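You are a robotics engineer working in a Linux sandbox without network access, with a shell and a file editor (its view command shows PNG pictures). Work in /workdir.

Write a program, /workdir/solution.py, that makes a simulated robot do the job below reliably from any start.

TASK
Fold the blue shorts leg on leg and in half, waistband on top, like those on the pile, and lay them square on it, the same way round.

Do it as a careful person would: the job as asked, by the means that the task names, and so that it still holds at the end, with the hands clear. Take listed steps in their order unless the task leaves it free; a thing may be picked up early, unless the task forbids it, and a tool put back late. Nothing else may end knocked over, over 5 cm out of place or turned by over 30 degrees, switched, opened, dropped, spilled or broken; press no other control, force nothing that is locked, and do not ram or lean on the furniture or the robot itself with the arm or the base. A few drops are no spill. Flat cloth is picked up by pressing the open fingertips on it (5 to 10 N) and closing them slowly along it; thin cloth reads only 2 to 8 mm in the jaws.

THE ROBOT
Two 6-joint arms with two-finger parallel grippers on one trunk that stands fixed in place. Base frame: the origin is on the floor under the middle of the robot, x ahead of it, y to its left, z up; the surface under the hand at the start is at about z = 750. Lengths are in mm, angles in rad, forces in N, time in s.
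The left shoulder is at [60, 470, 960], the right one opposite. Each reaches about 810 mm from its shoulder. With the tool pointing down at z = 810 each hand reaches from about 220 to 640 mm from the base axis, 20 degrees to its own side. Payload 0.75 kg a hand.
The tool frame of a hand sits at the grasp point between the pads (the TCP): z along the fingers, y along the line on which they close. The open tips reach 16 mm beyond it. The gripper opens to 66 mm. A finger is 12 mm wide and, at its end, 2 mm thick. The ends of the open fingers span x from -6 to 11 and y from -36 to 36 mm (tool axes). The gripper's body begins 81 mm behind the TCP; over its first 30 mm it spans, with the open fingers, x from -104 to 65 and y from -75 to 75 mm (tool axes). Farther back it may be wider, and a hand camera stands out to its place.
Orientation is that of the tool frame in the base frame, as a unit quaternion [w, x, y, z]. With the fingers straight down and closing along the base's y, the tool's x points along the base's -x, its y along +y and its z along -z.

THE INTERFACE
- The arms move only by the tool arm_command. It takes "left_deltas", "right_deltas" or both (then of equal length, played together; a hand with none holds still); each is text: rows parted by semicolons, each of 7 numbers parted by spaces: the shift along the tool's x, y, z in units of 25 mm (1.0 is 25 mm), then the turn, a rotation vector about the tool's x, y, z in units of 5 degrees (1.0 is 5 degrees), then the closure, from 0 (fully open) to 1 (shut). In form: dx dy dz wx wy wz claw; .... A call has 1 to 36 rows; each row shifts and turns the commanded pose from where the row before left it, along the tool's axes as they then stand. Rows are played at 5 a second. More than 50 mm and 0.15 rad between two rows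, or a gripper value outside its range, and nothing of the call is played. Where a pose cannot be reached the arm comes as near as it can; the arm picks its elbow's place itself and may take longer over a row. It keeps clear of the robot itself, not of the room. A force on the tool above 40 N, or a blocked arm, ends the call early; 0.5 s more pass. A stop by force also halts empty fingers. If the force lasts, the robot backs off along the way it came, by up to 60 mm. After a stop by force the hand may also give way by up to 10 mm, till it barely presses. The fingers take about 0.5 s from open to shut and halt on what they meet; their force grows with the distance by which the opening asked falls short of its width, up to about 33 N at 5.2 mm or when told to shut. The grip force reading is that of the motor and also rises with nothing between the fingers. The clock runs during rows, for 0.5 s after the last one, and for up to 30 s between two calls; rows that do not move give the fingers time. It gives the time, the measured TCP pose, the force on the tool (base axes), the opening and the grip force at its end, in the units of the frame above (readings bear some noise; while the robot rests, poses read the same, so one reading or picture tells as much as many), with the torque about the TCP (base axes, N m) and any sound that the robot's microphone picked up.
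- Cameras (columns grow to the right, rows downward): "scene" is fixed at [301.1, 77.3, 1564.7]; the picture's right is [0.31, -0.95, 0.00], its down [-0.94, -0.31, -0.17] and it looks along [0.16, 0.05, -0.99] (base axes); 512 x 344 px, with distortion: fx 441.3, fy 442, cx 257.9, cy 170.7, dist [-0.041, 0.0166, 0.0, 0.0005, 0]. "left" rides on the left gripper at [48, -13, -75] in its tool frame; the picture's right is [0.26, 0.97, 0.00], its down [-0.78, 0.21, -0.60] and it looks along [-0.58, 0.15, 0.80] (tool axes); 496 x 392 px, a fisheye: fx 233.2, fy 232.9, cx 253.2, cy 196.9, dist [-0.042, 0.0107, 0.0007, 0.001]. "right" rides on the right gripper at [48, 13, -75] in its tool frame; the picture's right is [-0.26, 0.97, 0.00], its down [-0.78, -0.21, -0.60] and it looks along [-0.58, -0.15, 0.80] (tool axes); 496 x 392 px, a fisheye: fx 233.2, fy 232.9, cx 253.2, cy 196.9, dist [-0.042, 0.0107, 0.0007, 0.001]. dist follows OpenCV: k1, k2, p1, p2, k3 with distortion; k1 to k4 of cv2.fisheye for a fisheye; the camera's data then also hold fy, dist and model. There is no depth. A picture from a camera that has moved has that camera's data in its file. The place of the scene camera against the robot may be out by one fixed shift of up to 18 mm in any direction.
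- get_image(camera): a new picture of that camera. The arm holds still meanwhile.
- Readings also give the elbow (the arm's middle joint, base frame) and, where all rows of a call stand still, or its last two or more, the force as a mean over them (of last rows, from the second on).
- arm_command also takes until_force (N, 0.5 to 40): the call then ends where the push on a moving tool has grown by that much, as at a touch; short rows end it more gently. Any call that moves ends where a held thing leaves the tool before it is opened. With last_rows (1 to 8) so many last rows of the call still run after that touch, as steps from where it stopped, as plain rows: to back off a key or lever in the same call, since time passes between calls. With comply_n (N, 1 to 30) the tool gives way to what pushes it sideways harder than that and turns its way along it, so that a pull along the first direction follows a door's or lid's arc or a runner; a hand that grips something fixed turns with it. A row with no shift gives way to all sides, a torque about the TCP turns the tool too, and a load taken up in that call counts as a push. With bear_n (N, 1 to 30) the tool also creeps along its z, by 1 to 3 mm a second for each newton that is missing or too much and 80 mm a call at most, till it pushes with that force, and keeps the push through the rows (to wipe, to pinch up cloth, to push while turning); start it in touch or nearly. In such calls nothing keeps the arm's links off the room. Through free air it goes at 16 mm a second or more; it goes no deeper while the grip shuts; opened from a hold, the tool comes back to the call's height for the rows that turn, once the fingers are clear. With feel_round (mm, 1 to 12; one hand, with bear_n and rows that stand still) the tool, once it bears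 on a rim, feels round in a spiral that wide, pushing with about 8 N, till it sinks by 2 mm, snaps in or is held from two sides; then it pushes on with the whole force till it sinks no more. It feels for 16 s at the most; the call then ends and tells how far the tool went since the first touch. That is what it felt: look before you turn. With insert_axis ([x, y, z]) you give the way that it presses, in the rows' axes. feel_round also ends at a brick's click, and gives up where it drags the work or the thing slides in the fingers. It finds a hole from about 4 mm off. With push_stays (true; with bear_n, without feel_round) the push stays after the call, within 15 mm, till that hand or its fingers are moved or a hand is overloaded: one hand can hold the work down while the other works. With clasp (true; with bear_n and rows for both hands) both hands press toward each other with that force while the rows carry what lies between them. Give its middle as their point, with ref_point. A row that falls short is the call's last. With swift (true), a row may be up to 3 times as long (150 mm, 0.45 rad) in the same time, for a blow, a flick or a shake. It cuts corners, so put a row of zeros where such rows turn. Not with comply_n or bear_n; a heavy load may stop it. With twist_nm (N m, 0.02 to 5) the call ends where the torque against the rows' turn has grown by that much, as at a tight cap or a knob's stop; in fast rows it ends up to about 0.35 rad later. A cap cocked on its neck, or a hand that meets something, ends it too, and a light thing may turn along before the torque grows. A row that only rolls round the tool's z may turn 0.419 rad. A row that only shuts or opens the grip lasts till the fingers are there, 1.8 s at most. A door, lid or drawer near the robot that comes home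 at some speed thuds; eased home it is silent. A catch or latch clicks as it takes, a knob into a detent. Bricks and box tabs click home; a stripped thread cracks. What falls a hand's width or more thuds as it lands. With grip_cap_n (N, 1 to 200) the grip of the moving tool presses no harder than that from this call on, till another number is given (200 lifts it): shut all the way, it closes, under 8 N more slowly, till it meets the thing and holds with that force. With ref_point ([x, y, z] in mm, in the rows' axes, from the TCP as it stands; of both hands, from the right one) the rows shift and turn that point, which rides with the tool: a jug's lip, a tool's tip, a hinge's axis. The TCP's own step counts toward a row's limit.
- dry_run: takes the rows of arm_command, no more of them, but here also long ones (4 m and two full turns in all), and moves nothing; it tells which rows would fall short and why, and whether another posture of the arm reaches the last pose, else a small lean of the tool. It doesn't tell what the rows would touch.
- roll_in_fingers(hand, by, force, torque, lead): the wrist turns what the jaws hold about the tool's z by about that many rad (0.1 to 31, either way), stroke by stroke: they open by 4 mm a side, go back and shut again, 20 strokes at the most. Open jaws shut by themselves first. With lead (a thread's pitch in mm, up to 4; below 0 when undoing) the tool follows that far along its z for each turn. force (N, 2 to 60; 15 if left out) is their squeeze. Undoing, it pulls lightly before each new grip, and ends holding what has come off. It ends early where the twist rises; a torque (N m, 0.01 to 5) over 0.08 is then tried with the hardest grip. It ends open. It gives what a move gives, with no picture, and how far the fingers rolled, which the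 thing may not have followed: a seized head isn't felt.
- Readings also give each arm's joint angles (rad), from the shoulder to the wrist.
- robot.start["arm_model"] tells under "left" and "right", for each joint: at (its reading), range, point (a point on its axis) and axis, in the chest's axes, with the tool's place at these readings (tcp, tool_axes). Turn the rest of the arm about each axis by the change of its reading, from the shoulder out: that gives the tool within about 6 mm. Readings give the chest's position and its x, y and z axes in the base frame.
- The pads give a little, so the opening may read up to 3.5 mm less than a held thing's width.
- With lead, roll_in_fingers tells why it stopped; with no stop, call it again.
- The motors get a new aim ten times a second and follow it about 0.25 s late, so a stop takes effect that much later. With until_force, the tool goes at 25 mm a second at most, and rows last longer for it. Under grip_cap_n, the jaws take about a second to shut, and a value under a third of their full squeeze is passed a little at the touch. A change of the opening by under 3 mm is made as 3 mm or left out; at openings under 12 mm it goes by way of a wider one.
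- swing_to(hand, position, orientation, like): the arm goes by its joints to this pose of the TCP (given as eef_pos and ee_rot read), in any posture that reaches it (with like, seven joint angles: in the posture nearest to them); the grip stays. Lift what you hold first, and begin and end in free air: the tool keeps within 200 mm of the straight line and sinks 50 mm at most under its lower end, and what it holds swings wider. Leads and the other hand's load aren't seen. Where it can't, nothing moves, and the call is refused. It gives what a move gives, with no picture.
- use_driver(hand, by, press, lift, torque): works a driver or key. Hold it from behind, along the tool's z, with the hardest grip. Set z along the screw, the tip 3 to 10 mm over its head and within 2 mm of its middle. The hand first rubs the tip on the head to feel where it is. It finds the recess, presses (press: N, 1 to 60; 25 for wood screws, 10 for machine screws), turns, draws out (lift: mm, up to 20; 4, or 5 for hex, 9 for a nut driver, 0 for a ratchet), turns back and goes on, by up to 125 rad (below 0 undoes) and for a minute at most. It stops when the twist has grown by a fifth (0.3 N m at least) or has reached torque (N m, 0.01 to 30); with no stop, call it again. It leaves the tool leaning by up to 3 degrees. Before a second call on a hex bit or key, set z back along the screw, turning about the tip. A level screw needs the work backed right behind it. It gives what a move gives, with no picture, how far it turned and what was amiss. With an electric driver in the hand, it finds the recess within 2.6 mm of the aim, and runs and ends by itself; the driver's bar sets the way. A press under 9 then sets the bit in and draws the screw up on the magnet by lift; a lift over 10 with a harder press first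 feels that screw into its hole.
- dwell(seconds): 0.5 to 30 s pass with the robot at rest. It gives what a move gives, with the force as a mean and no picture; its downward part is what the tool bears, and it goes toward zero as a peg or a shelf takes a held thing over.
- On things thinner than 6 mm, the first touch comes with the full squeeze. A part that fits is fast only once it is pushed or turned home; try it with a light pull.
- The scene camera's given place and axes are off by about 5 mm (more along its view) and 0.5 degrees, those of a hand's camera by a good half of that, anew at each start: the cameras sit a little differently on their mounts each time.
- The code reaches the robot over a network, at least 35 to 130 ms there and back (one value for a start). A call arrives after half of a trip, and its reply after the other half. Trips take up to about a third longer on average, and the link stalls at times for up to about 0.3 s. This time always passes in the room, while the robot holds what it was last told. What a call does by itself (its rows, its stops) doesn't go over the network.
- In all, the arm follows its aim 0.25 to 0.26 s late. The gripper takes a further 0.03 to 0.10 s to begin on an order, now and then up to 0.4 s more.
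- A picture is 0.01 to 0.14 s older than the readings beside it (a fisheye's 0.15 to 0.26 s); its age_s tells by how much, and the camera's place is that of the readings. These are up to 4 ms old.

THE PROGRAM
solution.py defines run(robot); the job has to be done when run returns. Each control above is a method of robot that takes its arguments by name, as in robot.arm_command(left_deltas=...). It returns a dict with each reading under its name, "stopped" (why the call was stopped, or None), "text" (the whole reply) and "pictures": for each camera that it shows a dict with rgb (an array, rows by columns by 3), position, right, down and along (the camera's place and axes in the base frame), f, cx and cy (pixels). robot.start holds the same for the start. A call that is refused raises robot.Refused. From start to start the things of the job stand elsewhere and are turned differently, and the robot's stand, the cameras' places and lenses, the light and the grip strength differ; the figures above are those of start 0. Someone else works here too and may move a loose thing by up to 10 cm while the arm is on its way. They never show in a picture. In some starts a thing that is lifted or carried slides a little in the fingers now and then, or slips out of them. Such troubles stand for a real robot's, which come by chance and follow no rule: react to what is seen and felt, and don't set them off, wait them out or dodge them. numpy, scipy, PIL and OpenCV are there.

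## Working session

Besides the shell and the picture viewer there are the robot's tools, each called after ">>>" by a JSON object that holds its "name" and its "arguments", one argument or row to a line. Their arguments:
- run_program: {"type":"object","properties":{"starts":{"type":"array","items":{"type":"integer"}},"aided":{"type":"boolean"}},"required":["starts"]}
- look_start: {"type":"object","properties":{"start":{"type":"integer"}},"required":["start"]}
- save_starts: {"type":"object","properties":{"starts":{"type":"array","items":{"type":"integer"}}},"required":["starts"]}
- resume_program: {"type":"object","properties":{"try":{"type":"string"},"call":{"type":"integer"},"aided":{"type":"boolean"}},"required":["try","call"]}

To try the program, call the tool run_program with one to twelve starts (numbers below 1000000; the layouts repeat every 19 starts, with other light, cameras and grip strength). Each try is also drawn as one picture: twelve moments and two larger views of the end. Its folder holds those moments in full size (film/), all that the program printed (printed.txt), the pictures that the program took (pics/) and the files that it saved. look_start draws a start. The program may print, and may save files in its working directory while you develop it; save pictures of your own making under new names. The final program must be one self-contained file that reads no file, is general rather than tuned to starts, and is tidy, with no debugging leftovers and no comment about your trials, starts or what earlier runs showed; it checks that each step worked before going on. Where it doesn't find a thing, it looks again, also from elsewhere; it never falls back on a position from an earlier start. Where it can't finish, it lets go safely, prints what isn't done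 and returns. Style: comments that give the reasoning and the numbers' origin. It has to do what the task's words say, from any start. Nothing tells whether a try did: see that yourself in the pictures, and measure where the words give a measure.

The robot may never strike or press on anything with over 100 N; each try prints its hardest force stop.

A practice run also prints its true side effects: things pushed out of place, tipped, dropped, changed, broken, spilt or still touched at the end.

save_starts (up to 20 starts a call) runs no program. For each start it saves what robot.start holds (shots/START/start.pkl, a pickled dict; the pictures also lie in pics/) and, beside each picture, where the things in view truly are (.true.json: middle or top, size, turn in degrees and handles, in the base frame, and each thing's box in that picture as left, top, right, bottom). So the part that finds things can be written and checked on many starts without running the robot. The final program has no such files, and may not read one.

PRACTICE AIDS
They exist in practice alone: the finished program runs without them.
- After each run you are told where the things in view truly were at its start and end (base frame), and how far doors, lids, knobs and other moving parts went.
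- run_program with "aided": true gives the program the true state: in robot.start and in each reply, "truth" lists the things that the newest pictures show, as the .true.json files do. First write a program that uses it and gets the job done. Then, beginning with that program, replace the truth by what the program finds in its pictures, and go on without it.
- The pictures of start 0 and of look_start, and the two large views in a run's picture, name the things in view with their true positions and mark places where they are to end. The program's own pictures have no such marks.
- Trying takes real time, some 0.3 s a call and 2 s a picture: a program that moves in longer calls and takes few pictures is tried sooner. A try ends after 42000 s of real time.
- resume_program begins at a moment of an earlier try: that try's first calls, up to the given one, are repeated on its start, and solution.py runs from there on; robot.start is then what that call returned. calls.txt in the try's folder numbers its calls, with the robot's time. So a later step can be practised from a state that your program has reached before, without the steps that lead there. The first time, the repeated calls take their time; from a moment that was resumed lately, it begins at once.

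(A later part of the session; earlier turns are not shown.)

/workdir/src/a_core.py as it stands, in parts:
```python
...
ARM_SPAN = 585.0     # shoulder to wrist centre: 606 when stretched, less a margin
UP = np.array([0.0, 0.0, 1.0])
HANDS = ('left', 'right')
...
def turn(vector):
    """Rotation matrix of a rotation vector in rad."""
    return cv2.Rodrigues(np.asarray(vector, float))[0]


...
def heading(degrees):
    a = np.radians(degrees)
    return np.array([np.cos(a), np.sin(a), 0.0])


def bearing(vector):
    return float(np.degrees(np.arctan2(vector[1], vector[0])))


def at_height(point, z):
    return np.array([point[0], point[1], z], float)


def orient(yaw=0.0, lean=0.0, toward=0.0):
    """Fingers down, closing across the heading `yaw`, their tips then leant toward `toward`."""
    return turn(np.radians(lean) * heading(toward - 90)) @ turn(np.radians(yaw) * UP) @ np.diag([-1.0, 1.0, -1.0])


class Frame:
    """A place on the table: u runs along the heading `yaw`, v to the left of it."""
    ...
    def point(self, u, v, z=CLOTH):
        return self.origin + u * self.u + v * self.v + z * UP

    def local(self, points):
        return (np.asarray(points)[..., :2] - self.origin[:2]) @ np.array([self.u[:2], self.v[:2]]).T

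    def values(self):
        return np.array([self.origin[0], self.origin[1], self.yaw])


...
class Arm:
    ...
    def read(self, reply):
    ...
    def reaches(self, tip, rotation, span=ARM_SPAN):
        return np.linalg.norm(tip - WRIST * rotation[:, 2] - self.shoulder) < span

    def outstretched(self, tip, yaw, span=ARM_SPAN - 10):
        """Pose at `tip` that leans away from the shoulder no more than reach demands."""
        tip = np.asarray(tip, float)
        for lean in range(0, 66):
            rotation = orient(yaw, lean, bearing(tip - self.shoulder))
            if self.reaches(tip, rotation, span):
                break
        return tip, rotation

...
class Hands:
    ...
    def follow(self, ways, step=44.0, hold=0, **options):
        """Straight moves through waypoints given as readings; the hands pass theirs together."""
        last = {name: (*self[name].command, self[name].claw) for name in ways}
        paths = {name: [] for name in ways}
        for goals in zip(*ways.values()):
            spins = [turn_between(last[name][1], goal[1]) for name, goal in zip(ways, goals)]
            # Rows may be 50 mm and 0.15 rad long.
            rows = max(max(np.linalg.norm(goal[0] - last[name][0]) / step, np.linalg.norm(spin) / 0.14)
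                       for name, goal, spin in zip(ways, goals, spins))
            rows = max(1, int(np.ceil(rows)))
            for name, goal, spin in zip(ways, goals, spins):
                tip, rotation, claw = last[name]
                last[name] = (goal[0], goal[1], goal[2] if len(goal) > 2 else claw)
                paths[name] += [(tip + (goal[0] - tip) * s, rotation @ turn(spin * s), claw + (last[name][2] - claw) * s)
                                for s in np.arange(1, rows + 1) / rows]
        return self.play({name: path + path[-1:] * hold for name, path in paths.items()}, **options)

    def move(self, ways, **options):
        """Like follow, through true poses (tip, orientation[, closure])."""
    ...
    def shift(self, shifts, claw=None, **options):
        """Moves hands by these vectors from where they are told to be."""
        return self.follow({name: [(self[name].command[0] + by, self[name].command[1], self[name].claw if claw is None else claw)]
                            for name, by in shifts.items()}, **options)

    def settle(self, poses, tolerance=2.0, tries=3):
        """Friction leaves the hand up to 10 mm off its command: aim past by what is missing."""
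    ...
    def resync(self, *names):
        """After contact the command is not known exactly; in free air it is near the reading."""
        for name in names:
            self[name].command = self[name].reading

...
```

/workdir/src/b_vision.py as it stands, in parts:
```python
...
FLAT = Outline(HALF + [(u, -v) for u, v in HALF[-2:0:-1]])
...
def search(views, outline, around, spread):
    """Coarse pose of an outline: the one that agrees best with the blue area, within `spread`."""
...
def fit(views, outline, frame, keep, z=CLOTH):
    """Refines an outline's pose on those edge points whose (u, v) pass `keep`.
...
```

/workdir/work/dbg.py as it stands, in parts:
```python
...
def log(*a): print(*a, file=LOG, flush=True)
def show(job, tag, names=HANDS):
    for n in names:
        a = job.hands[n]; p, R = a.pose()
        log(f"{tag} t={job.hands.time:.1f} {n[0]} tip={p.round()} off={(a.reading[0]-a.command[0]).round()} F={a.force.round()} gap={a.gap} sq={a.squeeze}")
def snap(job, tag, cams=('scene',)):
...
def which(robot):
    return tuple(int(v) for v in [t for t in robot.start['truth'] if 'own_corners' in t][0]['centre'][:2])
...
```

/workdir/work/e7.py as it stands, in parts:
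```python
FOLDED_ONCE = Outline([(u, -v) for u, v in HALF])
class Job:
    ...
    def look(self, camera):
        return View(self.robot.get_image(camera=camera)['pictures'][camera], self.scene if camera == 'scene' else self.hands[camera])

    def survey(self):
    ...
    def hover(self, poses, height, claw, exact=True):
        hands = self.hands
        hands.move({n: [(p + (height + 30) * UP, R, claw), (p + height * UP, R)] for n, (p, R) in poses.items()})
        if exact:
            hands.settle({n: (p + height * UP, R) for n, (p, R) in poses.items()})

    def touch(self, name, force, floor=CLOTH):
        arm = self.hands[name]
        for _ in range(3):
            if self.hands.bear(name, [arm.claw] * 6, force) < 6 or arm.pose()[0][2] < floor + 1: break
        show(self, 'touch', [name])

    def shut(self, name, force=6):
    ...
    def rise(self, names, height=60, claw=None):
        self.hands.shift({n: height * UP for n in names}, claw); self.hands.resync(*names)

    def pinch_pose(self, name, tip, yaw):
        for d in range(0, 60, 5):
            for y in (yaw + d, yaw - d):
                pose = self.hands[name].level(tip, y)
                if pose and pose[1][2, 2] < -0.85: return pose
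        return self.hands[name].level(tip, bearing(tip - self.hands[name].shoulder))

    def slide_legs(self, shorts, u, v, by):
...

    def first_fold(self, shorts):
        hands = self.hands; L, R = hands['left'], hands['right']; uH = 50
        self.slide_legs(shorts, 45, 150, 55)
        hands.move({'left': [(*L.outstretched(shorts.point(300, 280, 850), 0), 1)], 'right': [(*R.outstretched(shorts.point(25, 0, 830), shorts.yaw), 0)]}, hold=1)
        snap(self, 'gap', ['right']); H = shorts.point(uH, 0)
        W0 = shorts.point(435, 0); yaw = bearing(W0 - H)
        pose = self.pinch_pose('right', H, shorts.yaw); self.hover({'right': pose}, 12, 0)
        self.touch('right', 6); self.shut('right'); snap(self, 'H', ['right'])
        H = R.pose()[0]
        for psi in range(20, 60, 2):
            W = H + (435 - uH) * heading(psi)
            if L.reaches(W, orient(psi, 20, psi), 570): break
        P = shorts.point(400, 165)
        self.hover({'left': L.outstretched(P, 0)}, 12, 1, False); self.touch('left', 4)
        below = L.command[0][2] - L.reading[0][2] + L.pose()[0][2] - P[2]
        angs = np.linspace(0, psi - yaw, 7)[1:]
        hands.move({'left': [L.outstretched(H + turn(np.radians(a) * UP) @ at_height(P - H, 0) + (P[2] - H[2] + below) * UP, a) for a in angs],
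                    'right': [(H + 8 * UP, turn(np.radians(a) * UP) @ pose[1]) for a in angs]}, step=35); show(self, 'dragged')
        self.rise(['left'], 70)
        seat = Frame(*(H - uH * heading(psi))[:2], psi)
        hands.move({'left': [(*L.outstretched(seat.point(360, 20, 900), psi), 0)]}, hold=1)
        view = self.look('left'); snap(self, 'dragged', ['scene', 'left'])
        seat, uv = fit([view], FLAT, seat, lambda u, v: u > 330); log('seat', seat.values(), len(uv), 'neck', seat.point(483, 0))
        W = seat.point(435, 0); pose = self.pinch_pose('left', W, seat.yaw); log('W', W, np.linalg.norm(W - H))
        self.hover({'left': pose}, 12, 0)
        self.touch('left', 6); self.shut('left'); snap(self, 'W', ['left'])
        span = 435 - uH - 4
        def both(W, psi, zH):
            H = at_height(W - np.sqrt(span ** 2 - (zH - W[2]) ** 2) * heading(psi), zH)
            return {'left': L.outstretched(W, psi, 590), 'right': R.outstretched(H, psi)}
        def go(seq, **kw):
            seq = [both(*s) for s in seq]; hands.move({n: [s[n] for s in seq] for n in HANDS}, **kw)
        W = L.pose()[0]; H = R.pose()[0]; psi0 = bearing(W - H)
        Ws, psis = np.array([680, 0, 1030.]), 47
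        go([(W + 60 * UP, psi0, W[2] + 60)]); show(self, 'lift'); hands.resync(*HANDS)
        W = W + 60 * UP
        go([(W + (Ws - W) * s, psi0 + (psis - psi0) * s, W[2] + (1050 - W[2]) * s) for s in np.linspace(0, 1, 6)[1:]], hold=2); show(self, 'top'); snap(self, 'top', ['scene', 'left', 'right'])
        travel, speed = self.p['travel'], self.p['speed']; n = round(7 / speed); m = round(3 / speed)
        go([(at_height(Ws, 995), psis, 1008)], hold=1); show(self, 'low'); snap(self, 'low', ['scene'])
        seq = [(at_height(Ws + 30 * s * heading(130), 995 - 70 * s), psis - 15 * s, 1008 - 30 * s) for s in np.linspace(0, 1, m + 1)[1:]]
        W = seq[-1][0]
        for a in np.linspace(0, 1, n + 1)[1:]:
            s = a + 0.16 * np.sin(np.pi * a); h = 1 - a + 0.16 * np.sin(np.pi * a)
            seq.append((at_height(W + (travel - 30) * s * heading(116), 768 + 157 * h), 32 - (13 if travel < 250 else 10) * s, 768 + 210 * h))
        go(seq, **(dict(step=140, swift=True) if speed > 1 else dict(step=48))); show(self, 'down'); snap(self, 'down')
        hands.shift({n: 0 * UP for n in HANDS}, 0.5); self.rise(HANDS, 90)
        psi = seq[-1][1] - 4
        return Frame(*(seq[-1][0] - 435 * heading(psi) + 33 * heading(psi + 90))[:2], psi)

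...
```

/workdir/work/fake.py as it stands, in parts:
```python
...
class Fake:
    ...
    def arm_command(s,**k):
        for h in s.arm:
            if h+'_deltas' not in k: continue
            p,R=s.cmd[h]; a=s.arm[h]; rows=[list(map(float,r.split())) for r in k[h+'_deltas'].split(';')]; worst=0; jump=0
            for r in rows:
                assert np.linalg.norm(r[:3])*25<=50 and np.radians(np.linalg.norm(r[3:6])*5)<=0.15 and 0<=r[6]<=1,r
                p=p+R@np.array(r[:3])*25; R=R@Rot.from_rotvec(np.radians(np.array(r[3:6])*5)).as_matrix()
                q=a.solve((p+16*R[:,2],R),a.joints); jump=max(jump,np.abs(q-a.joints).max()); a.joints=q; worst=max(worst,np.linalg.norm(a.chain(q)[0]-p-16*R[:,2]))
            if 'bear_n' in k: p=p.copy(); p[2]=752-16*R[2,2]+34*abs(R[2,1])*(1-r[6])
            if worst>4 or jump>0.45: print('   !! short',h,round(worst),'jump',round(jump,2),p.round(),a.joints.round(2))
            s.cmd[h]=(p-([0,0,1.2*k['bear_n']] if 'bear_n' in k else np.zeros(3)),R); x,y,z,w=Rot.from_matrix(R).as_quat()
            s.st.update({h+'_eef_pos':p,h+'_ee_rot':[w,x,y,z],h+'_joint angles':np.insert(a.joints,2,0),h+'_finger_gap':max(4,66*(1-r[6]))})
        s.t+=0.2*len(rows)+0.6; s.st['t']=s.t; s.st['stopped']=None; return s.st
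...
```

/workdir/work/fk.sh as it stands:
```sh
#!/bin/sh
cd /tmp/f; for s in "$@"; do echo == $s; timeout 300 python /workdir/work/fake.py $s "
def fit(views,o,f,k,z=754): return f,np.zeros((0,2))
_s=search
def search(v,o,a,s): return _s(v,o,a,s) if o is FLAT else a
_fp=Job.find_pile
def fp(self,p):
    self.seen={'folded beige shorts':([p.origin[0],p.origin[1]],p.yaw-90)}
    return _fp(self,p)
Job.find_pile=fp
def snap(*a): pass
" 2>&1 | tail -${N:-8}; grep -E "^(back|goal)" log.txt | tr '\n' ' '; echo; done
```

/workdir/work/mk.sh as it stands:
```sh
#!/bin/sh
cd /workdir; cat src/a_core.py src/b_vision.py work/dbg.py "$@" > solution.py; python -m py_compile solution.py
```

```bash
cd /workdir; python - <<'E'
import re
s=open('src/a_core.py').read()
s=s.replace('''    def outstretched(self, tip, yaw, span=ARM_SPAN - 10):
        """Pose at `tip` that leans away from the shoulder no more than reach demands."""
        tip = np.asarray(tip, float)
        for lean in range(0, 66):''','''    def outstretched(self, tip, yaw, span=ARM_SPAN - 10, least=0):
        """Pose at `tip` that leans away from the shoulder no more than reach demands."""
        tip = np.asarray(tip, float)
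        for lean in range(least, 70):''')
s=s.replace('''            # Rows may be 50 mm and 0.15 rad long.
            rows = max(max(np.linalg.norm(goal[0] - last[name][0]) / step, np.linalg.norm(spin) / 0.14)
''','''            # Rows may be 50 mm and 0.15 rad long, swift ones three times that.
            most = 0.42 if options.get('swift') else 0.14
            rows = max(max(np.linalg.norm(goal[0] - last[name][0]) / step, np.linalg.norm(spin) / most)
''')
open('src/a_core.py','w').write(s)
s=open('work/fake.py').read()
s=s.replace("assert np.linalg.norm(r[:3])*25<=50 and np.radians(np.linalg.norm(r[3:6])*5)<=0.15 and","m=3 if k.get('swift') else 1; assert np.linalg.norm(r[:3])*25<=50*m and np.radians(np.linalg.norm(r[3:6])*5)<=0.15*m and")
open('work/fake.py','w').write(s)
s=open('work/e7.py').read()
head=s[:s.index("    def first_fold")]
body='''    def first_fold(self, shorts):
        hands = self.hands; L, R = hands['left'], hands['right']; uH = 50; p = self.p
        self.slide_legs(shorts, 45, 150, 55)
        hands.move({'right': [(*R.outstretched(shorts.point(300, -280, 850), 0), 1)], 'left': [(*L.outstretched(shorts.point(25, 0, 830), shorts.yaw), 0)]}, hold=1)
        snap(self, 'gap', ['left']); H = shorts.point(uH, 0)
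        W0 = shorts.point(435, 0); yaw = bearing(W0 - H)
        pose = self.pinch_pose('left', H, shorts.yaw); self.hover({'left': pose}, 12, 0)
        self.touch('left', 6); self.shut('left')
        H = L.pose()[0]
        for psi in range(-10, -60, -2):
            W = H + (435 - uH) * heading(psi)
            if R.reaches(W, orient(psi, 20, psi), 570) or R.reaches(W, orient(psi + 20, 24, psi + 20), 570): break
        P = shorts.point(400, -165)
        self.hover({'right': R.outstretched(P, 0)}, 12, 1, False); self.touch('right', 4)
        below = R.command[0][2] - R.reading[0][2] + R.pose()[0][2] - P[2]
        angs = np.linspace(0, psi - yaw, 7)[1:]
        hands.move({'right': [R.outstretched(H + turn(np.radians(a) * UP) @ at_height(P - H, 0) + (P[2] - H[2] + below) * UP, a) for a in angs],
                    'left': [(H + 8 * UP, turn(np.radians(a) * UP) @ pose[1]) for a in angs]}, step=35); show(self, 'dragged')
        self.rise(['right'], 70)
        seat = Frame(*(H - uH * heading(psi))[:2], psi)
        hands.move({'right': [(*R.outstretched(seat.point(360, -20, 900), psi), 0)]}, hold=1)
        view = self.look('right'); snap(self, 'dragged', ['scene', 'right'])
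        seat, uv = fit([view], FLAT, seat, lambda u, v: u > 330); log('seat', psi, seat.values(), len(uv), 'neck', seat.point(483, 0))
        W = seat.point(435, 0); pose = self.pinch_pose('right', W, seat.yaw); log('W', W, np.linalg.norm(W - H), 'yaw', bearing(-pose[1][:, 0]))
        self.hover({'right': pose}, 12, 0)
        self.touch('right', 6); self.shut('right')
        span = 435 - uH - 4
        def both(W, psi, zH, least=0):
            H = at_height(W - np.sqrt(span ** 2 - (zH - W[2]) ** 2) * heading(psi), zH)
            return {'right': R.outstretched(W, psi, 585), 'left': L.outstretched(H, psi, 590, least)}
        def go(seq, **kw):
            seq = [both(*s) for s in seq]; hands.move({n: [s[n] for s in seq] for n in HANDS}, **kw)
        W = R.pose()[0]; H = L.pose()[0]; psi0 = bearing(W - H)
        Ws, psis, We, psie = np.array([625, -385, 1050.]), -21, np.array([650, -80, 0.]), -22
        hands.shift({n: 60 * UP for n in HANDS}); show(self, 'lift'); hands.resync(*HANDS)
        W = W + 60 * UP
        go([(at_height(W + (Ws - W) * s * s, W[2] + (1050 - W[2]) * s), psi0 + (psis - psi0) * s * s, W[2] + (1050 - W[2]) * s) for s in np.linspace(0, 1, 7)[1:]])
        z0, low, speed = p['z0'], p['low'], p['speed']
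        go([(at_height(Ws, z0 - low), psis, z0)], hold=3); show(self, 'top'); snap(self, 'top', ['scene', 'left', 'right'])
        seq = []
        for a in np.linspace(0, 1, round(9 / speed) + 1)[1:]:
            s = a + 0.16 * np.sin(np.pi * a); h = 1 - a + 0.17 * np.sin(np.pi * a)
            seq.append((at_height(Ws + (We - Ws) * s, 765 + (z0 - low - 765) * h), psis + (psie - psis) * s, 765 + (z0 - 765) * h, 20))
        go(seq, step=140, swift=True); show(self, 'down'); snap(self, 'down')
        hands.shift({n: 0 * UP for n in HANDS}, 0.5); self.rise(HANDS, 90)
        psi = psie - 2
        return Frame(*(We - 435 * heading(psi) + 33 * heading(psi + 90))[:2], psi)

    def find_piece(self, piece):
        hands = self.hands
        hands.move({n: [(*hands[n].outstretched(piece.point(u, v, 980), piece.yaw), 0)] for n, u, v in zip(HANDS, (150, 230), (60, -260))}, hold=1)
        views = [self.look(n) for n in HANDS]; snap(self, 'piece', ['left', 'right', 'scene'])
        piece = search(views, FOLDED_ONCE, piece, (60, 60, 15)); piece, uv = fit(views, FOLDED_ONCE, piece, lambda u, v: u > -100, 762)
        log('piece', piece.values(), len(uv), sum(v.edge_rays.shape[1] for v in views))
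        return piece

    def find_pile(self, pile):
        self.hands.move({'left': [(*self.hands['left'].outstretched(pile.point(-60, 0, 1030), 0), 0)]}, hold=1)
        snap(self, 'pile', ['left']); c, yaw = self.seen['folded beige shorts']
        return Frame(c[0], c[1], yaw + 90)

    def drag_pile(self, pile, goal, v, z, force):
        hands = self.hands; L = hands['left']
        def miss(u):
            yaw, step = pile.yaw, (goal.point(u, v) - pile.point(u, v)) / 20
            for _ in range(20):
                r = Frame(0, 0, yaw).point(u, v, 0)
                yaw += np.degrees(np.cross(r, step)[2] / (170 ** 2 + r @ r))
            return abs(yaw - goal.yaw)
        u = min(range(-90, 91, 5), key=miss); log('pull at', u, v, round(miss(u), 1))
        self.hover({'left': L.outstretched(pile.point(u, v, z), pile.yaw, 585)}, 15, 0, False); self.touch('left', force, z)
        p = L.pose()[0]; uv = pile.local(p); end = goal.point(*uv, p[2]); log('uv', uv)
        way = [L.outstretched(p + (end - p) * s - 1.2 * force * UP, pile.yaw + (goal.yaw - pile.yaw) * s, 585) for s in np.linspace(0, 1, 5)[1:]]
        hands.move({'left': way}, step=25); show(self, 'pulled', ['left']); self.rise(['left'], 80); log('goal', goal.values())
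        return self.find_pile(goal)

    def push_pile(self, pile, goal):
        hands = self.hands; L = hands['left']
        d = goal.origin - pile.origin; mean = (pile.yaw + goal.yaw) / 2
        u = np.clip(170 ** 2 * np.radians(goal.yaw - pile.yaw) / np.linalg.norm(d) + 158 * np.tan(np.radians(bearing(d) - 90 - mean)), -95, 40); log('push at', u)
        def pose(f, v, z): return f.point(u, v, z), orient(f.yaw + 90, 18, f.yaw + 90)
        self.hover({'left': pose(pile, -200, 757)}, 30, 0, False); hands.move({'left': [pose(pile, -200, 765)]}); hands.settle({'left': pose(pile, -200, 756)}); show(self, 'beside', ['left'])
        snap(self, 'beside', ['left'])
        hands.move({'left': [pose(Frame(*(pile.values() + (goal.values() - pile.values()) * s)), -165 - 10 * s, 755) for s in np.linspace(0, 1, 5)]}, step=22); show(self, 'pushed', ['left'])
        snap(self, 'pushed', ['left'])
        hands.shift({'left': -30 * goal.v}); self.rise(['left'], 100); log('goal', goal.values())
        return self.find_pile(goal)

    def second_fold(self, piece, pile):
        hands = self.hands; L, R = hands['left'], hands['right']; p = self.p
        a = piece.yaw; out = {'left': 1, 'right': -1}; lean = {'left': p['leanl'], 'right': p['lean']}
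        tips = {'left': piece.point(207, -p['inset'], 760), 'right': piece.point(207, -288 + p['inset'], 760)}
        def pose(n, tip, psi, pitch=0):
            for more in range(0, 40, 2):
                Q = turn(np.radians(pitch) * heading(psi - 90)) @ orient(psi - 90 * out[n], lean[n] + more, psi - 90 * out[n])
                if hands[n].reaches(tip, Q, 590): break
            if more > 10: log('more', n, more, tip)
            return tip, Q
        self.hover({n: pose(n, tips[n], a) for n in HANDS}, 14, 0); show(self, 'overP'); snap(self, 'overP', ['left', 'right'])
        for n in HANDS:
            self.touch(n, 6, 760); self.shut(n)
        snap(self, 'gripped', ['scene'])
        tips = {n: hands[n].pose()[0] for n in HANDS}; span = np.linalg.norm(tips['left'] - tips['right']); log('span', span)
        def both(left, psi, tilt, pitch):
            right = left - np.sqrt(span ** 2 - tilt ** 2) * heading(psi + 90) - tilt * UP
            return {'left': pose('left', left, psi, pitch), 'right': pose('right', right, psi, pitch)}
        def go(seq, **kw):
            seq = [both(*s) for s in seq]; hands.move({n: [s[n] for s in seq] for n in HANDS}, **kw)
        l = tips['left']; tilt = p['tilt']
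        hands.shift({n: 60 * UP for n in HANDS}); hands.resync(*HANDS); show(self, 'lift2'); snap(self, 'lift2', ['left', 'right'])
        v = 158 - p['inset']; start = pile.point(225, v, 1045 + tilt / 2)
        mid = at_height(l + 0.25 * (start - l), 1045 + tilt / 2)
        go([(at_height(l, 940), a, tilt / 2, 5), (mid, a + (pile.yaw - a) / 4, tilt, 15), (start, pile.yaw, tilt, 30), (at_height(start, 1005 + tilt / 2), pile.yaw, tilt, 30)], hold=3); show(self, 'top2'); snap(self, 'top2', ['scene', 'left', 'right'])
        seq = []
        for t in np.linspace(0, 1, round(9 / p['speed2']) + 1)[1:]:
            h = 1 - t + 0.12 * np.sin(np.pi * t)
            seq.append((pile.point(225 - (225 + 139 - 28) * t, v, 800 + (205 + tilt / 2) * h), pile.yaw, tilt * h, 30 - 25 * t))
        go(seq, step=140, swift=True); show(self, 'down2')
        hands.settle(both(*seq[-1]), 4, 1); show(self, 'down2'); snap(self, 'down2', ['scene', 'left', 'right'])
        hands.shift({n: 0 * UP for n in HANDS}, 0.65); hands.shift({n: -60 * hands[n].command[1][:, 2] for n in HANDS}, step=25); self.rise(HANDS, 70)
        hands.move({'right': [([300, -200, 1030], orient(30, 15, 30), 0)]}); snap(self, 'laid', ['scene'])

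def run(robot):
    job = Job(robot); c = which(robot); job.p = p = dict(zip('grip z0 low speed leanl lean inset tilt speed2 back'.split(), PLAN[c])); log(p)
    shorts = job.survey()
    piece = job.find_piece(job.first_fold(shorts))
    job.hands.move({'right': [([330, -330, 1000], orient(0), 0)]})
    home = job.find_pile(Frame(400, shorts.origin[1] + 560, 0))
    outline = np.array([piece.point(u, v) for u, v in FOLDED_ONCE.corners] + [piece.point(u, 0) for u in range(60, 480, 10)]); h = float(np.clip(home.yaw, -22, -15))
    for y in range(200, 600, 5):
        goal = Frame(372 - 1.7 * h, y, h)
        if not (np.abs(goal.local(outline)) < [139 + 22, 158 + 22]).all(1).any(): break
    pile = job.drag_pile(home, goal, -30, 782, 6)
    if np.linalg.norm(pile.origin - goal.origin) > 25 or abs(pile.yaw - goal.yaw) > 8: pile = job.drag_pile(pile, goal, -30, 782, 6)
    piece = job.find_piece(piece)
    job.second_fold(piece, pile)
    pile = job.find_pile(pile)
    if p['back'] == 'push': job.push_pile(pile, home)
    else: job.drag_pile(pile, home, 60, 800, p['back'])
    snap(job, 'end', ['scene'])

PLAN = {(462, 64): ('fast', 1025, 0, 1, 25, 45, 20, 0, 1, 'push'), (498, 135): ('again', 1025, 20, 1.8, 25, 45, 20, 30, 1, 8), (452, 56): ('cap', 1015, 0, 1, 25, 35, 20, 30, 1.8, 'push'),
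        (431, 17): ('fast', 1025, 0, 1.8, 35, 45, 15, 0, 1.8, 12), (449, -97): ('again', 1035, 30, 1, 25, 45, 15, 30, 1, 8), (432, 2): ('cap', 1035, 0, 1.8, 25, 35, 20, 15, 1, 'push'),
        (469, -14): ('fast', 1015, 20, 1.3, 25, 35, 25, 45, 1.3, 5), (448, -65): ('again', 1025, 0, 1.3, 35, 45, 25, 0, 1.3, 'push'), (448, 85): ('again', 1015, 0, 1.8, 25, 45, 20, 45, 1, 'push'),
        (471, -11): ('fast', 1035, 20, 1.3, 25, 45, 25, 30, 1.8, 8)}
'''
open('work/e8.py','w').write(head+body)
E
work/mk.sh work/e8.py; mkdir -p /tmp/f; sed -i 's/\^(back|goal)/^(back|goal|more|seat|pull|push at|W )/' work/fk.sh; work/fk.sh 2 3 14 16
```

```text
== 2
   !! short right 0 jump 0.96 [ 353. -215.  778.] [ 0.5  0.4  2.4  2.4  0.6 -2.9]
   !! short right 0 jump 0.46 [ 589.   82. 1008.] [ 0.7  1.1  0.6  1.6  0.6 -2.2]
   !! short right 0 jump 1.13 [266. 183. 808.] [ 1.3  0.9  1.1 -0.1  0.3  0.1]
seat -34 [221.4 102.1 -34. ] 0 neck [ 621.9 -168.   754. ] W [ 582.1 -141.2  754. ] 385.0053793738407 yaw -34.00000000000001 pull at 25 -30 0.2 pulled t=63.2 l tip=[414. 235. 745.] off=[-0.  0.  0.] F=[ 0. -0. -0.] gap=66.0 sq=0.0 goal [397.5 270.  -15. ] more right 38 [ 586.4  105.6 1045. ] more right 38 [ 586.4  105.6 1005. ] more right 14 [550.3 115.2 990.6] push at 40.0 goal [400.  636.1   0. ] 
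== 3
   !! short left 0 jump 0.46 [294.  74. 769.] [ 1.   0.5  1.9 -0.   0.4  0.7]
   !! short right 0 jump 0.84 [ 336. -220.  784.] [ 0.5  0.4  2.5  2.3  0.6 -2.8]
   !! short right 0 jump 0.74 [273. 176. 805.] [ 1.3  0.9  1.1 -0.2  0.3  0.1]
seat -46 [276.9 165.2 -46. ] 0 neck [ 612.4 -182.3  754. ] W [ 579.1 -147.7  754. ] 385.075302515245 yaw -36.00000000000001 pull at 20 -30 1.4 pulled t=70.2 l tip=[409. 236. 755.] off=[-0. -0.  0.] F=[-1.  0. -1.] gap=66.0 sq=0.0 goal [397.5 270.  -15. ] more right 38 [ 586.8  107.2 1030. ] more right 38 [586.8 107.2 990. ] more right 14 [550.7 116.6 976.7] pull at 10 60 0.7 pulled t=117.8 l tip=[410. 748. 753.] off=[ 0. -0. -0.] F=[-1.  0. -1.] gap=66.0 sq=0.0 goal [400.  688.1   0. ] 
== 14
   !! short right 0 jump 0.83 [ 323. -219.  781.] [ 0.5  0.4  2.5  2.2  0.6 -2.8]
   !! short right 0 jump 0.86 [247. 171. 800.] [ 1.3  0.9  1.2 -0.2  0.3  0.1]
seat -12 [219.2 -93.6 -12. ] 0 neck [ 691.6 -194.   754. ] W [ 644.7 -184.1  754. ] 385.0518259872061 yaw -12.0 pull at 45 -30 0.0 pulled t=62.2 l tip=[433. 229. 753.] off=[-0.  0. -0.] F=[-1.  0. -0.] gap=66.0 sq=0.0 goal [397.5 270.  -15. ] more right 38 [ 585.6  102.5 1030. ] more right 28 [585.6 102.5 990. ] more right 12 [549.4 111.9 976.7] pull at 35 60 0.1 pulled t=107.4 l tip=[435. 514. 751.] off=[-0. -0. -0.] F=[-1.  0. -0.] gap=66.0 sq=0.0 goal [400.  454.2   0. ] 
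== 16
   !! short right 0 jump 0.62 [ 349. -206.  783.] [ 0.6  0.4  2.3  1.9  0.3 -2.4]
   !! short right 0 jump 0.63 [590.  97. 980.] [ 0.7  1.1  0.5  1.1  0.5 -1.7]
   !! short right 0 jump 0.64 [265. 189. 804.] [ 1.3  1.1  0.8 -0.1  0.7 -0. ]
seat -24 [224.1   4.1 -24. ] 0 neck [ 665.4 -192.3  754. ] W [ 621.5 -172.8  754. ] 385.0082880826502 yaw -24.000000000000004 pull at 30 -30 0.7 pulled t=63.0 l tip=[419. 233. 748.] off=[ 0.  0. -0.] F=[-0.  1.  1.] gap=66.0 sq=0.1 goal [397.5 270.  -15. ] more right 38 [ 588.9  115.  1022.5] more right 38 [588.9 115.  982.5] more right 24 [542.3 126.7 965.9] more right 14 [495.8 138.4 947.5] pull at 20 60 0.3 pulled t=103.0 l tip=[420. 604. 749.] off=[ 0. -0. -0.] F=[-0.  1.  1.] gap=66.0 sq=0.1 goal [400.  544.2   0. ] 
```

```bash
cd /workdir; python - <<'E'
s=open('work/e8.py').read()
s=s.replace("h = float(np.clip(home.yaw, -22, -15))","h = -22").replace("Frame(372 - 1.7 * h, y, h)","Frame(402, y, h)").replace("[139 + 22, 158 + 22]","[139 + 20, 158 + 20]")
s=s.replace("start = pile.point(225, v,","start = pile.point(215, v,").replace("225 - (225 + 139 - 28) * t","215 - (215 + 139 - 28) * t")
s=s.replace("(start, pile.yaw, tilt, 30), (at_height(start, 1005 + tilt / 2), pile.yaw, tilt, 30)","(start, pile.yaw, tilt, 45), (at_height(start, 1005 + tilt / 2), pile.yaw, tilt, 45)").replace("30 - 25 * t","45 - 38 * t")
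s=s.replace(", 25, 45, ",", 25, 36, ").replace(", 35, 45, ",", 35, 36, ").replace(", 25, 35, ",", 25, 28, ")
open('work/e8.py','w').write(s)
E
tail -5 work/e8.py; work/mk.sh work/e8.py; work/fk.sh 2 3 14 16 7
```

```text
PLAN = {(462, 64): ('fast', 1025, 0, 1, 25, 36, 20, 0, 1, 'push'), (498, 135): ('again', 1025, 20, 1.8, 25, 36, 20, 30, 1, 8), (452, 56): ('cap', 1015, 0, 1, 25, 28, 20, 30, 1.8, 'push'),
        (431, 17): ('fast', 1025, 0, 1.8, 35, 36, 15, 0, 1.8, 12), (449, -97): ('again', 1035, 30, 1, 25, 36, 15, 30, 1, 8), (432, 2): ('cap', 1035, 0, 1.8, 25, 28, 20, 15, 1, 'push'),
        (469, -14): ('fast', 1015, 20, 1.3, 25, 28, 25, 36, 1.3, 5), (448, -65): ('again', 1025, 0, 1.3, 35, 36, 25, 0, 1.3, 'push'), (448, 85): ('again', 1015, 0, 1.8, 25, 36, 20, 45, 1, 'push'),
        (471, -11): ('fast', 1035, 20, 1.3, 25, 36, 25, 30, 1.8, 8)}
== 2
   !! short right 0 jump 0.68 [ 352. -212.  780.] [ 0.6  0.4  2.4  2.1  0.4 -2.6]
seat -34 [221.4 102.1 -34. ] 0 neck [ 621.9 -168.   754. ] W [ 582.1 -141.2  754. ] 385.0053793738407 yaw -34.00000000000001 pull at 35 -30 1.0 pulled t=63.2 l tip=[423. 224. 745.] off=[-0.  0. -0.] F=[ 0. -0. -0.] gap=66.0 sq=0.0 goal [402. 265. -22.] more right 14 [ 560.2   82.5 1045. ] push at 40.0 goal [400.  636.1   0. ] 
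== 3
   !! short left 0 jump 0.46 [294.  74. 769.] [ 1.   0.5  1.9 -0.   0.4  0.7]
   !! short right 0 jump 0.67 [ 337. -219.  786.] [ 0.6  0.3  2.4  2.   0.3 -2.4]
   !! short right 0 jump 0.47 [561.  61. 992.] [ 0.9  0.9  0.7 -0.6  0.7 -0.3]
seat -46 [276.9 165.2 -46. ] 0 neck [ 612.4 -182.3  754. ] W [ 579.1 -147.7  754. ] 385.075302515245 yaw -36.00000000000001 pull at 35 -30 1.1 pulled t=70.4 l tip=[423. 224. 755.] off=[-0. -0.  0.] F=[-1.  0. -1.] gap=66.0 sq=0.0 goal [402. 265. -22.] more right 12 [ 560.8   84.1 1030. ] pull at 15 60 0.4 pulled t=117.8 l tip=[415. 748. 753.] off=[0. 0. 0.] F=[-1.  0. -1.] gap=66.0 sq=0.0 goal [400.  688.1   0. ] 
== 14
   !! short right 0 jump 0.64 [ 324. -218.  782.] [ 0.6  0.3  2.4  1.9  0.3 -2.4]
seat -12 [219.2 -93.6 -12. ] 0 neck [ 691.6 -194.   754. ] W [ 644.7 -184.1  754. ] 385.0518259872061 yaw -12.0 pull at 65 -30 0.4 pulled t=63.0 l tip=[451. 213. 753.] off=[-0.  0. -0.] F=[-1.  0. -0.] gap=66.0 sq=0.0 goal [402. 265. -22.] pull at 50 60 0.5 pulled t=109.0 l tip=[450. 514. 751.] off=[-0.  0. -0.] F=[-1.  0. -0.] gap=66.0 sq=0.0 goal [400.  454.2   0. ] 
== 16
seat -24 [224.1   4.1 -24. ] 0 neck [ 665.4 -192.3  754. ] W [ 621.5 -172.8  754. ] 385.0082880826502 yaw -24.000000000000004 pull at 45 -30 0.8 pulled t=63.0 l tip=[432. 220. 748.] off=[ 0. -0.  0.] F=[-0.  1.  1.] gap=66.0 sq=0.1 goal [402. 265. -22.] more right 22 [ 563.2   90.  1027. ] more right 18 [563.2  90.  987. ] more right 14 [519.8 107.  970. ] more right 12 [476.4 124.  951.1] pull at 30 60 0.4 pulled t=103.2 l tip=[430. 604. 749.] off=[ 0. -0. -0.] F=[-0.  1.  1.] gap=66.0 sq=0.1 goal [400.  544.2   0. ] 
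== 7
seat -30 [225.9  73.4 -30. ] 0 neck [ 644.2 -168.1  754. ] W [ 602.6 -144.1  754. ] 385.00903985730076 yaw -25.000000000000004 pull at 40 -30 0.3 pulled t=67.4 l tip=[428. 222. 750.] off=[-0.  0.  0.] F=[-0.  1. -1.] gap=66.0 sq=0.0 goal [402. 265. -22.] more right 20 [ 561.    84.6 1030. ] more right 16 [561.   84.6 990. ] more right 12 [500.4 108.6 965.4] push at 40.0 goal [400.  607.1   0. ] 
```

```bash
cd /workdir; python - <<'E'
s=open('work/e8.py').read()
s=s.replace("(471, -11): (","(494, -110): ('fast', 1025, 0, 1.3, 25, 36, 15, 20, 1.3, 'push'), (436, 56): ('again', 1025, 20, 1, 25, 36, 20, 20, 1, 10), (471, -11): (")
open('work/e8.py','w').write(s)
E
work/mk.sh work/e8.py; N=3 work/fk.sh 1 9 | cut -c1-200
```

```text
== 1
   !! short left 15 jump 0 [ 290. -140.  766.] [ 1.3  1.2  0.6 -0.5  1.1  1.3]
   !! short left 0 jump 0.45 [302.  44. 776.] [ 1.1  0.6  1.8 -0.   0.3  0.7]
   !! short right 0 jump 0.7 [ 329. -201.  771.] [ 0.6  0.4  2.4  2.   0.3 -2.5]
seat -16 [ 246.1 -104.7  -16. ] 0 neck [ 710.4 -237.8  754. ] W [ 664.3 -224.6  754. ] 385.0025613116931 yaw -15.999999999999996 pull at 75 -30 0.4 pulled t=59.2 l tip=[460. 209. 751.] off=[-0. -0.  0
== 9
   !! short right 0 jump 0.6 [ 348. -212.  784.] [ 0.6  0.4  2.4  1.9  0.3 -2.4]
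seat -24 [198.2  53.3 -24. ] 0 neck [ 639.5 -143.2  754. ] W [ 595.6 -123.6  754. ] 385.0150371721162 yaw -19.0 pull at 40 -30 0.7 pulled t=69.0 l tip=[428. 222. 751.] off=[-0. -0.  0.] F=[-1. -0. -0.
```

>>> {"name": "run_program", "arguments": {
  "starts": [1,2,3,7,8,9,10,11,12,14,15,16],
  "aided": true
}}

```text
start 1: the program ran to its end; ended at 147 s after 119 calls; force stops 0; side effects: none; picture: runs/011_start1/film.png
truly, at the start (base frame, mm): blue shorts middle [494.0, -110.0, 753.0], its own corners (two of the hem, then the upper outer ends) [[304.0, -458.0, 756.0], [213.0, 170.0, 756.0], [705.0, 121.0, 756.0], [761.0, -269.0, 760.0]], the middle of its top edge [733.0, -76.0, 753.0], 100% lying open; folded beige shorts middle [375.0, 459.0, 774.0], turned -92.0 degrees; folded grey shorts middle [367.0, 448.0, 758.0], turned -94.0 degrees
truly, at the end (base frame, mm): blue shorts middle [473.0, 214.0, 770.0], its own corners (two of the hem, then the upper outer ends) [[460.0, 275.0, 798.0], [249.0, -14.0, 753.0], [719.0, 83.0, 753.0], [448.0, 176.0, 765.0]], the middle of its top edge [632.0, 193.0, 783.0], 54% lying open; folded beige shorts middle [420.0, 443.0, 774.0], turned -109.0 degrees; folded grey shorts middle [420.0, 445.0, 758.0], turned -111.0 degrees; iron heat dial middle [315.0, 791.0, 939.0], turned to 0.0 degrees (shut 0.0, open 270.0); iron middle [300.0, 791.0, 936.0], turned 0.0 degrees
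truly, parts that move: iron heat dial turns from 0 (shut) to 270 (open) degrees: 0 at the start, 0 to 0 on the way, 0 at the end

start 2: the program ran to its end; ended at 155 s after 116 calls; force stops 0; side effects: shorts pile was pushed out of place; picture: runs/011_start2/film.png
truly, at the start (base frame, mm): blue shorts middle [462.0, 64.0, 753.0], its own corners (two of the hem, then the upper outer ends) [[215.0, -246.0, 756.0], [233.0, 388.0, 756.0], [709.0, 256.0, 757.0], [698.0, -137.0, 760.0]], the middle of its top edge [704.0, 57.0, 753.0], 100% lying open; folded beige shorts middle [424.0, 645.0, 774.0], turned -88.0 degrees; folded grey shorts middle [417.0, 631.0, 758.0], turned -91.0 degrees
truly, at the end (base frame, mm): blue shorts middle [649.0, 661.0, 796.0], its own corners (two of the hem, then the upper outer ends) [[658.0, 499.0, 751.0], [664.0, 534.0, 751.0], [758.0, 656.0, 751.0], [737.0, 613.0, 751.0]], the middle of its top edge [706.0, 633.0, 833.0], 20% lying open; folded beige shorts middle [522.0, 613.0, 774.0], turned -137.0 degrees; folded grey shorts middle [537.0, 629.0, 758.0], turned -139.0 degrees; iron heat dial middle [315.0, 991.0, 939.0], turned to 0.0 degrees (shut 0.0, open 270.0); iron middle [300.0, 991.0, 936.0], turned 0.0 degrees
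truly, parts that move: iron heat dial turns from 0 (shut) to 270 (open) degrees: 0 at the start, 0 to 0 on the way, 0 at the end

start 3: the program ran to its end; ended at 169 s after 112 calls; force stops 0; side effects: shorts pile was pushed out of place; picture: runs/011_start3/film.png
truly, at the start (base frame, mm): blue shorts middle [498.0, 135.0, 753.0], its own corners (two of the hem, then the upper outer ends) [[277.0, -194.0, 756.0], [244.0, 439.0, 756.0], [729.0, 346.0, 757.0], [749.0, -47.0, 760.0]], the middle of its top edge [739.0, 147.0, 753.0], 100% lying open; folded beige shorts middle [504.0, 669.0, 774.0], turned -72.0 degrees; folded grey shorts middle [497.0, 667.0, 758.0], turned -74.0 degrees
truly, at the end (base frame, mm): blue shorts middle [528.0, 399.0, 780.0], its own corners (two of the hem, then the upper outer ends) [[518.0, 443.0, 754.0], [557.0, 460.0, 751.0], [467.0, 297.0, 784.0], [627.0, 200.0, 752.0]], the middle of its top edge [645.0, 263.0, 760.0], 22% lying open; iron heat dial middle [365.0, 991.0, 939.0], turned to 0.0 degrees (shut 0.0, open 270.0); iron middle [350.0, 991.0, 936.0], turned 0.0 degrees
truly, parts that move: iron heat dial turns from 0 (shut) to 270 (open) degrees: 0 at the start, 0 to 0 on the way, 0 at the end

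start 7: the program ran to its end; ended at 165 s after 119 calls; force stops 0; side effects: shorts pile was pushed out of place; picture: runs/011_start7/film.png
truly, at the start (base frame, mm): blue shorts middle [452.0, 56.0, 753.0], its own corners (two of the hem, then the upper outer ends) [[226.0, -270.0, 756.0], [203.0, 364.0, 756.0], [686.0, 263.0, 756.0], [700.0, -130.0, 760.0]], the middle of its top edge [694.0, 65.0, 753.0], 100% lying open
truly, at the end (base frame, mm): blue shorts middle [643.0, 705.0, 789.0], its own corners (two of the hem, then the upper outer ends) [[695.0, 514.0, 752.0], [709.0, 538.0, 751.0], [722.0, 663.0, 756.0], [758.0, 681.0, 777.0]], the middle of its top edge [704.0, 842.0, 751.0], 22% lying open; folded beige shorts middle [518.0, 607.0, 774.0], turned -120.0 degrees; folded grey shorts middle [526.0, 616.0, 758.0], turned -123.0 degrees; iron heat dial middle [315.0, 941.0, 939.0], turned to 0.0 degrees (shut 0.0, open 270.0); iron middle [300.0, 941.0, 936.0], turned 0.0 degrees
truly, parts that move: iron heat dial turns from 0 (shut) to 270 (open) degrees: 0 at the start, 0 to 0 on the way, 0 at the end

start 8: the program ran to its end; ended at 158 s after 113 calls; force stops 0; side effects: shorts pile was pushed out of place; shorts pile was pushed out of place; picture: runs/011_start8/film.png
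truly, at the start (base frame, mm): blue shorts middle [431.0, 17.0, 753.0], its own corners (two of the hem, then the upper outer ends) [[192.0, -299.0, 756.0], [194.0, 335.0, 756.0], [673.0, 215.0, 756.0], [671.0, -179.0, 760.0]], the middle of its top edge [673.0, 16.0, 753.0], 100% lying open
truly, at the end (base frame, mm): blue shorts middle [440.0, 363.0, 786.0], its own corners (two of the hem, then the upper outer ends) [[363.0, 53.0, 751.0], [579.0, 357.0, 751.0], [597.0, 468.0, 768.0], [514.0, 354.0, 816.0]], the middle of its top edge [465.0, 541.0, 787.0], 41% lying open; iron heat dial middle [315.0, 941.0, 939.0], turned to 0.0 degrees (shut 0.0, open 270.0); folded grey shorts middle [418.0, 334.0, 758.0], turned -101.0 degrees; iron middle [300.0, 941.0, 936.0], turned 0.0 degrees; folded beige shorts middle [411.0, 247.0, 774.0], turned -110.0 degrees
truly, parts that move: iron heat dial turns from 0 (shut) to 270 (open) degrees: 0 at the start, 0 to 0 on the way, 0 at the end

start 9: the program ran to its end; ended at 165 s after 115 calls; force stops 0; side effects: shorts pile was pushed out of place; picture: runs/011_start9/film.png
truly, at the start (base frame, mm): blue shorts middle [436.0, 56.0, 753.0], its own corners (two of the hem, then the upper outer ends) [[217.0, -274.0, 756.0], [180.0, 359.0, 757.0], [666.0, 268.0, 757.0], [688.0, -125.0, 760.0]], the middle of its top edge [677.0, 70.0, 753.0], 100% lying open
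truly, at the end (base frame, mm): blue shorts middle [465.0, 105.0, 778.0], its own corners (two of the hem, then the upper outer ends) [[386.0, 18.0, 759.0], [329.0, 110.0, 761.0], [556.0, 147.0, 770.0], [700.0, 100.0, 765.0]], the middle of its top edge [587.0, -44.0, 771.0], 30% lying open; iron heat dial middle [315.0, 941.0, 939.0], turned to 0.0 degrees (shut 0.0, open 270.0); iron middle [300.0, 941.0, 936.0], turned 0.0 degrees; folded beige shorts middle [413.0, 298.0, 774.0], turned -112.0 degrees; folded grey shorts middle [415.0, 302.0, 758.0], turned -115.0 degrees
truly, parts that move: iron heat dial turns from 0 (shut) to 270 (open) degrees: 0 at the start, 0 to 0 on the way, 0 at the end

start 10: the program ran to its end; ended at 162 s after 120 calls; force stops 0; side effects: shorts pile was pushed out of place; picture: runs/011_start10/film.png
truly, at the start (base frame, mm): blue shorts middle [448.0, 85.0, 753.0], its own corners (two of the hem, then the upper outer ends) [[227.0, -244.0, 756.0], [194.0, 389.0, 756.0], [679.0, 296.0, 757.0], [699.0, -97.0, 760.0]], the middle of its top edge [689.0, 97.0, 753.0], 100% lying open; folded beige shorts middle [427.0, 616.0, 774.0], turned -90.0 degrees; folded grey shorts middle [419.0, 603.0, 758.0], turned -92.0 degrees
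truly, at the end (base frame, mm): blue shorts middle [459.0, 24.0, 757.0], its own corners (two of the hem, then the upper outer ends) [[178.0, 31.0, 778.0], [172.0, 51.0, 751.0], [611.0, -161.0, 751.0], [618.0, -164.0, 774.0]], the middle of its top edge [719.0, -12.0, 766.0], 49% lying open; folded beige shorts middle [489.0, 594.0, 774.0], turned -109.0 degrees; folded grey shorts middle [490.0, 597.0, 758.0], turned -112.0 degrees; iron heat dial middle [315.0, 941.0, 939.0], turned to 0.0 degrees (shut 0.0, open 270.0); iron middle [300.0, 941.0, 936.0], turned 0.0 degrees
truly, parts that move: iron heat dial turns from 0 (shut) to 270 (open) degrees: 0 at the start, 0 to 0 on the way, 0 at the end

start 11: the program ran to its end; ended at 143 s after 114 calls; force stops 0; side effects: shorts pile was pushed out of place; picture: runs/011_start11/film.png
truly, at the start (base frame, mm): blue shorts middle [448.0, -65.0, 753.0], its own corners (two of the hem, then the upper outer ends) [[227.0, -394.0, 756.0], [194.0, 239.0, 756.0], [679.0, 146.0, 757.0], [699.0, -247.0, 760.0]], the middle of its top edge [689.0, -53.0, 753.0], 100% lying open; folded beige shorts middle [400.0, 443.0, 774.0], turned -109.0 degrees; folded grey shorts middle [400.0, 445.0, 758.0], turned -111.0 degrees
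truly, at the end (base frame, mm): blue shorts middle [477.0, -55.0, 760.0], its own corners (two of the hem, then the upper outer ends) [[229.0, -160.0, 762.0], [257.0, -167.0, 751.0], [700.0, -133.0, 752.0], [669.0, -155.0, 762.0]], the middle of its top edge [695.0, -109.0, 790.0], 38% lying open; folded beige shorts middle [447.0, 398.0, 774.0], turned -129.0 degrees; folded grey shorts middle [411.0, 459.0, 758.0], turned -111.0 degrees; iron heat dial middle [315.0, 791.0, 939.0], turned to 0.0 degrees (shut 0.0, open 270.0); iron middle [300.0, 791.0, 936.0], turned 0.0 degrees
truly, parts that move: iron heat dial turns from 0 (shut) to 270 (open) degrees: 0 at the start, 0 to 0 on the way, 0 at the end

start 12: the program ran to its end; ended at 151 s after 115 calls; force stops 0; side effects: none; picture: runs/011_start12/film.png
truly, at the start (base frame, mm): blue shorts middle [471.0, -11.0, 753.0], its own corners (two of the hem, then the upper outer ends) [[233.0, -328.0, 756.0], [233.0, 306.0, 756.0], [713.0, 187.0, 756.0], [712.0, -206.0, 760.0]], the middle of its top edge [713.0, -11.0, 753.0], 100% lying open
truly, at the end (base frame, mm): blue shorts middle [454.0, 107.0, 758.0], its own corners (two of the hem, then the upper outer ends) [[409.0, 207.0, 759.0], [226.0, -149.0, 752.0], [696.0, -42.0, 752.0], [418.0, 94.0, 774.0]], the middle of its top edge [605.0, 83.0, 792.0], 60% lying open; folded beige shorts middle [384.0, 516.0, 774.0], turned -91.0 degrees; folded grey shorts middle [375.0, 507.0, 758.0], turned -94.0 degrees; iron heat dial middle [315.0, 891.0, 939.0], turned to 0.0 degrees (shut 0.0, open 270.0); iron middle [300.0, 891.0, 936.0], turned 0.0 degrees
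truly, parts that move: iron heat dial turns from 0 (shut) to 270 (open) degrees: 0 at the start, 0 to 0 on the way, 0 at the end

start 14: the program ran to its end; ended at 145 s after 116 calls; force stops 0; side effects: none; picture: runs/011_start14/film.png
truly, at the start (base frame, mm): blue shorts middle [449.0, -97.0, 753.0], its own corners (two of the hem, then the upper outer ends) [[230.0, -428.0, 756.0], [193.0, 205.0, 756.0], [678.0, 115.0, 757.0], [701.0, -277.0, 760.0]], the middle of its top edge [690.0, -83.0, 753.0], 100% lying open
truly, at the end (base frame, mm): blue shorts middle [481.0, -13.0, 763.0], its own corners (two of the hem, then the upper outer ends) [[306.0, 102.0, 751.0], [585.0, -34.0, 752.0], [562.0, -179.0, 770.0], [621.0, 177.0, 771.0]], the middle of its top edge [656.0, -8.0, 752.0], 44% lying open; folded beige shorts middle [414.0, 471.0, 774.0], turned -97.0 degrees; folded grey shorts middle [406.0, 468.0, 758.0], turned -100.0 degrees; iron heat dial middle [315.0, 791.0, 939.0], turned to 0.0 degrees (shut 0.0, open 270.0); iron middle [300.0, 791.0, 936.0], turned 0.0 degrees
truly, parts that move: iron heat dial turns from 0 (shut) to 270 (open) degrees: 0 at the start, 0 to 0 on the way, 0 at the end

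start 15: the program ran to its end; ended at 179 s after 121 calls; force stops 0; side effects: shorts pile was pushed out of place; shorts pile was pushed out of place; picture: runs/011_start15/film.png
truly, at the start (base frame, mm): blue shorts middle [432.0, 2.0, 753.0], its own corners (two of the hem, then the upper outer ends) [[207.0, -324.0, 756.0], [182.0, 310.0, 756.0], [666.0, 209.0, 757.0], [680.0, -184.0, 760.0]], the middle of its top edge [674.0, 11.0, 753.0], 100% lying open
truly, at the end (base frame, mm): blue shorts middle [520.0, 247.0, 783.0], its own corners (two of the hem, then the upper outer ends) [[354.0, 344.0, 799.0], [548.0, 119.0, 751.0], [541.0, 16.0, 754.0], [628.0, 252.0, 786.0]], the middle of its top edge [653.0, 174.0, 752.0], 41% lying open; iron heat dial middle [315.0, 891.0, 939.0], turned to 0.0 degrees (shut 0.0, open 270.0); folded beige shorts middle [442.0, 267.0, 774.0], turned -111.0 degrees; iron middle [300.0, 891.0, 936.0], turned 0.0 degrees; folded grey shorts middle [416.0, 210.0, 758.0], turned -114.0 degrees
truly, parts that move: iron heat dial turns from 0 (shut) to 270 (open) degrees: 0 at the start, 0 to 0 on the way, 0 at the end

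start 16: the program ran to its end; ended at 149 s after 112 calls; force stops 0; side effects: shorts pile was pushed out of place; picture: runs/011_start16/film.png
truly, at the start (base frame, mm): blue shorts middle [469.0, -14.0, 753.0], its own corners (two of the hem, then the upper outer ends) [[232.0, -332.0, 756.0], [230.0, 302.0, 757.0], [710.0, 185.0, 757.0], [711.0, -208.0, 760.0]], the middle of its top edge [711.0, -13.0, 753.0], 100% lying open; folded beige shorts middle [421.0, 560.0, 774.0], turned -86.0 degrees
truly, at the end (base frame, mm): blue shorts middle [487.0, 529.0, 777.0], its own corners (two of the hem, then the upper outer ends) [[598.0, 341.0, 798.0], [609.0, 381.0, 791.0], [613.0, 564.0, 790.0], [610.0, 594.0, 765.0]], the middle of its top edge [525.0, 647.0, 752.0], 19% lying open; iron heat dial middle [315.0, 891.0, 939.0], turned to 0.0 degrees (shut 0.0, open 270.0); folded beige shorts middle [417.0, 303.0, 774.0], turned -112.0 degrees; iron middle [300.0, 891.0, 936.0], turned 0.0 degrees; folded grey shorts middle [419.0, 308.0, 758.0], turned -115.0 degrees
truly, parts that move: iron heat dial turns from 0 (shut) to 270 (open) degrees: 0 at the start, 0 to 0 on the way, 0 at the end
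```

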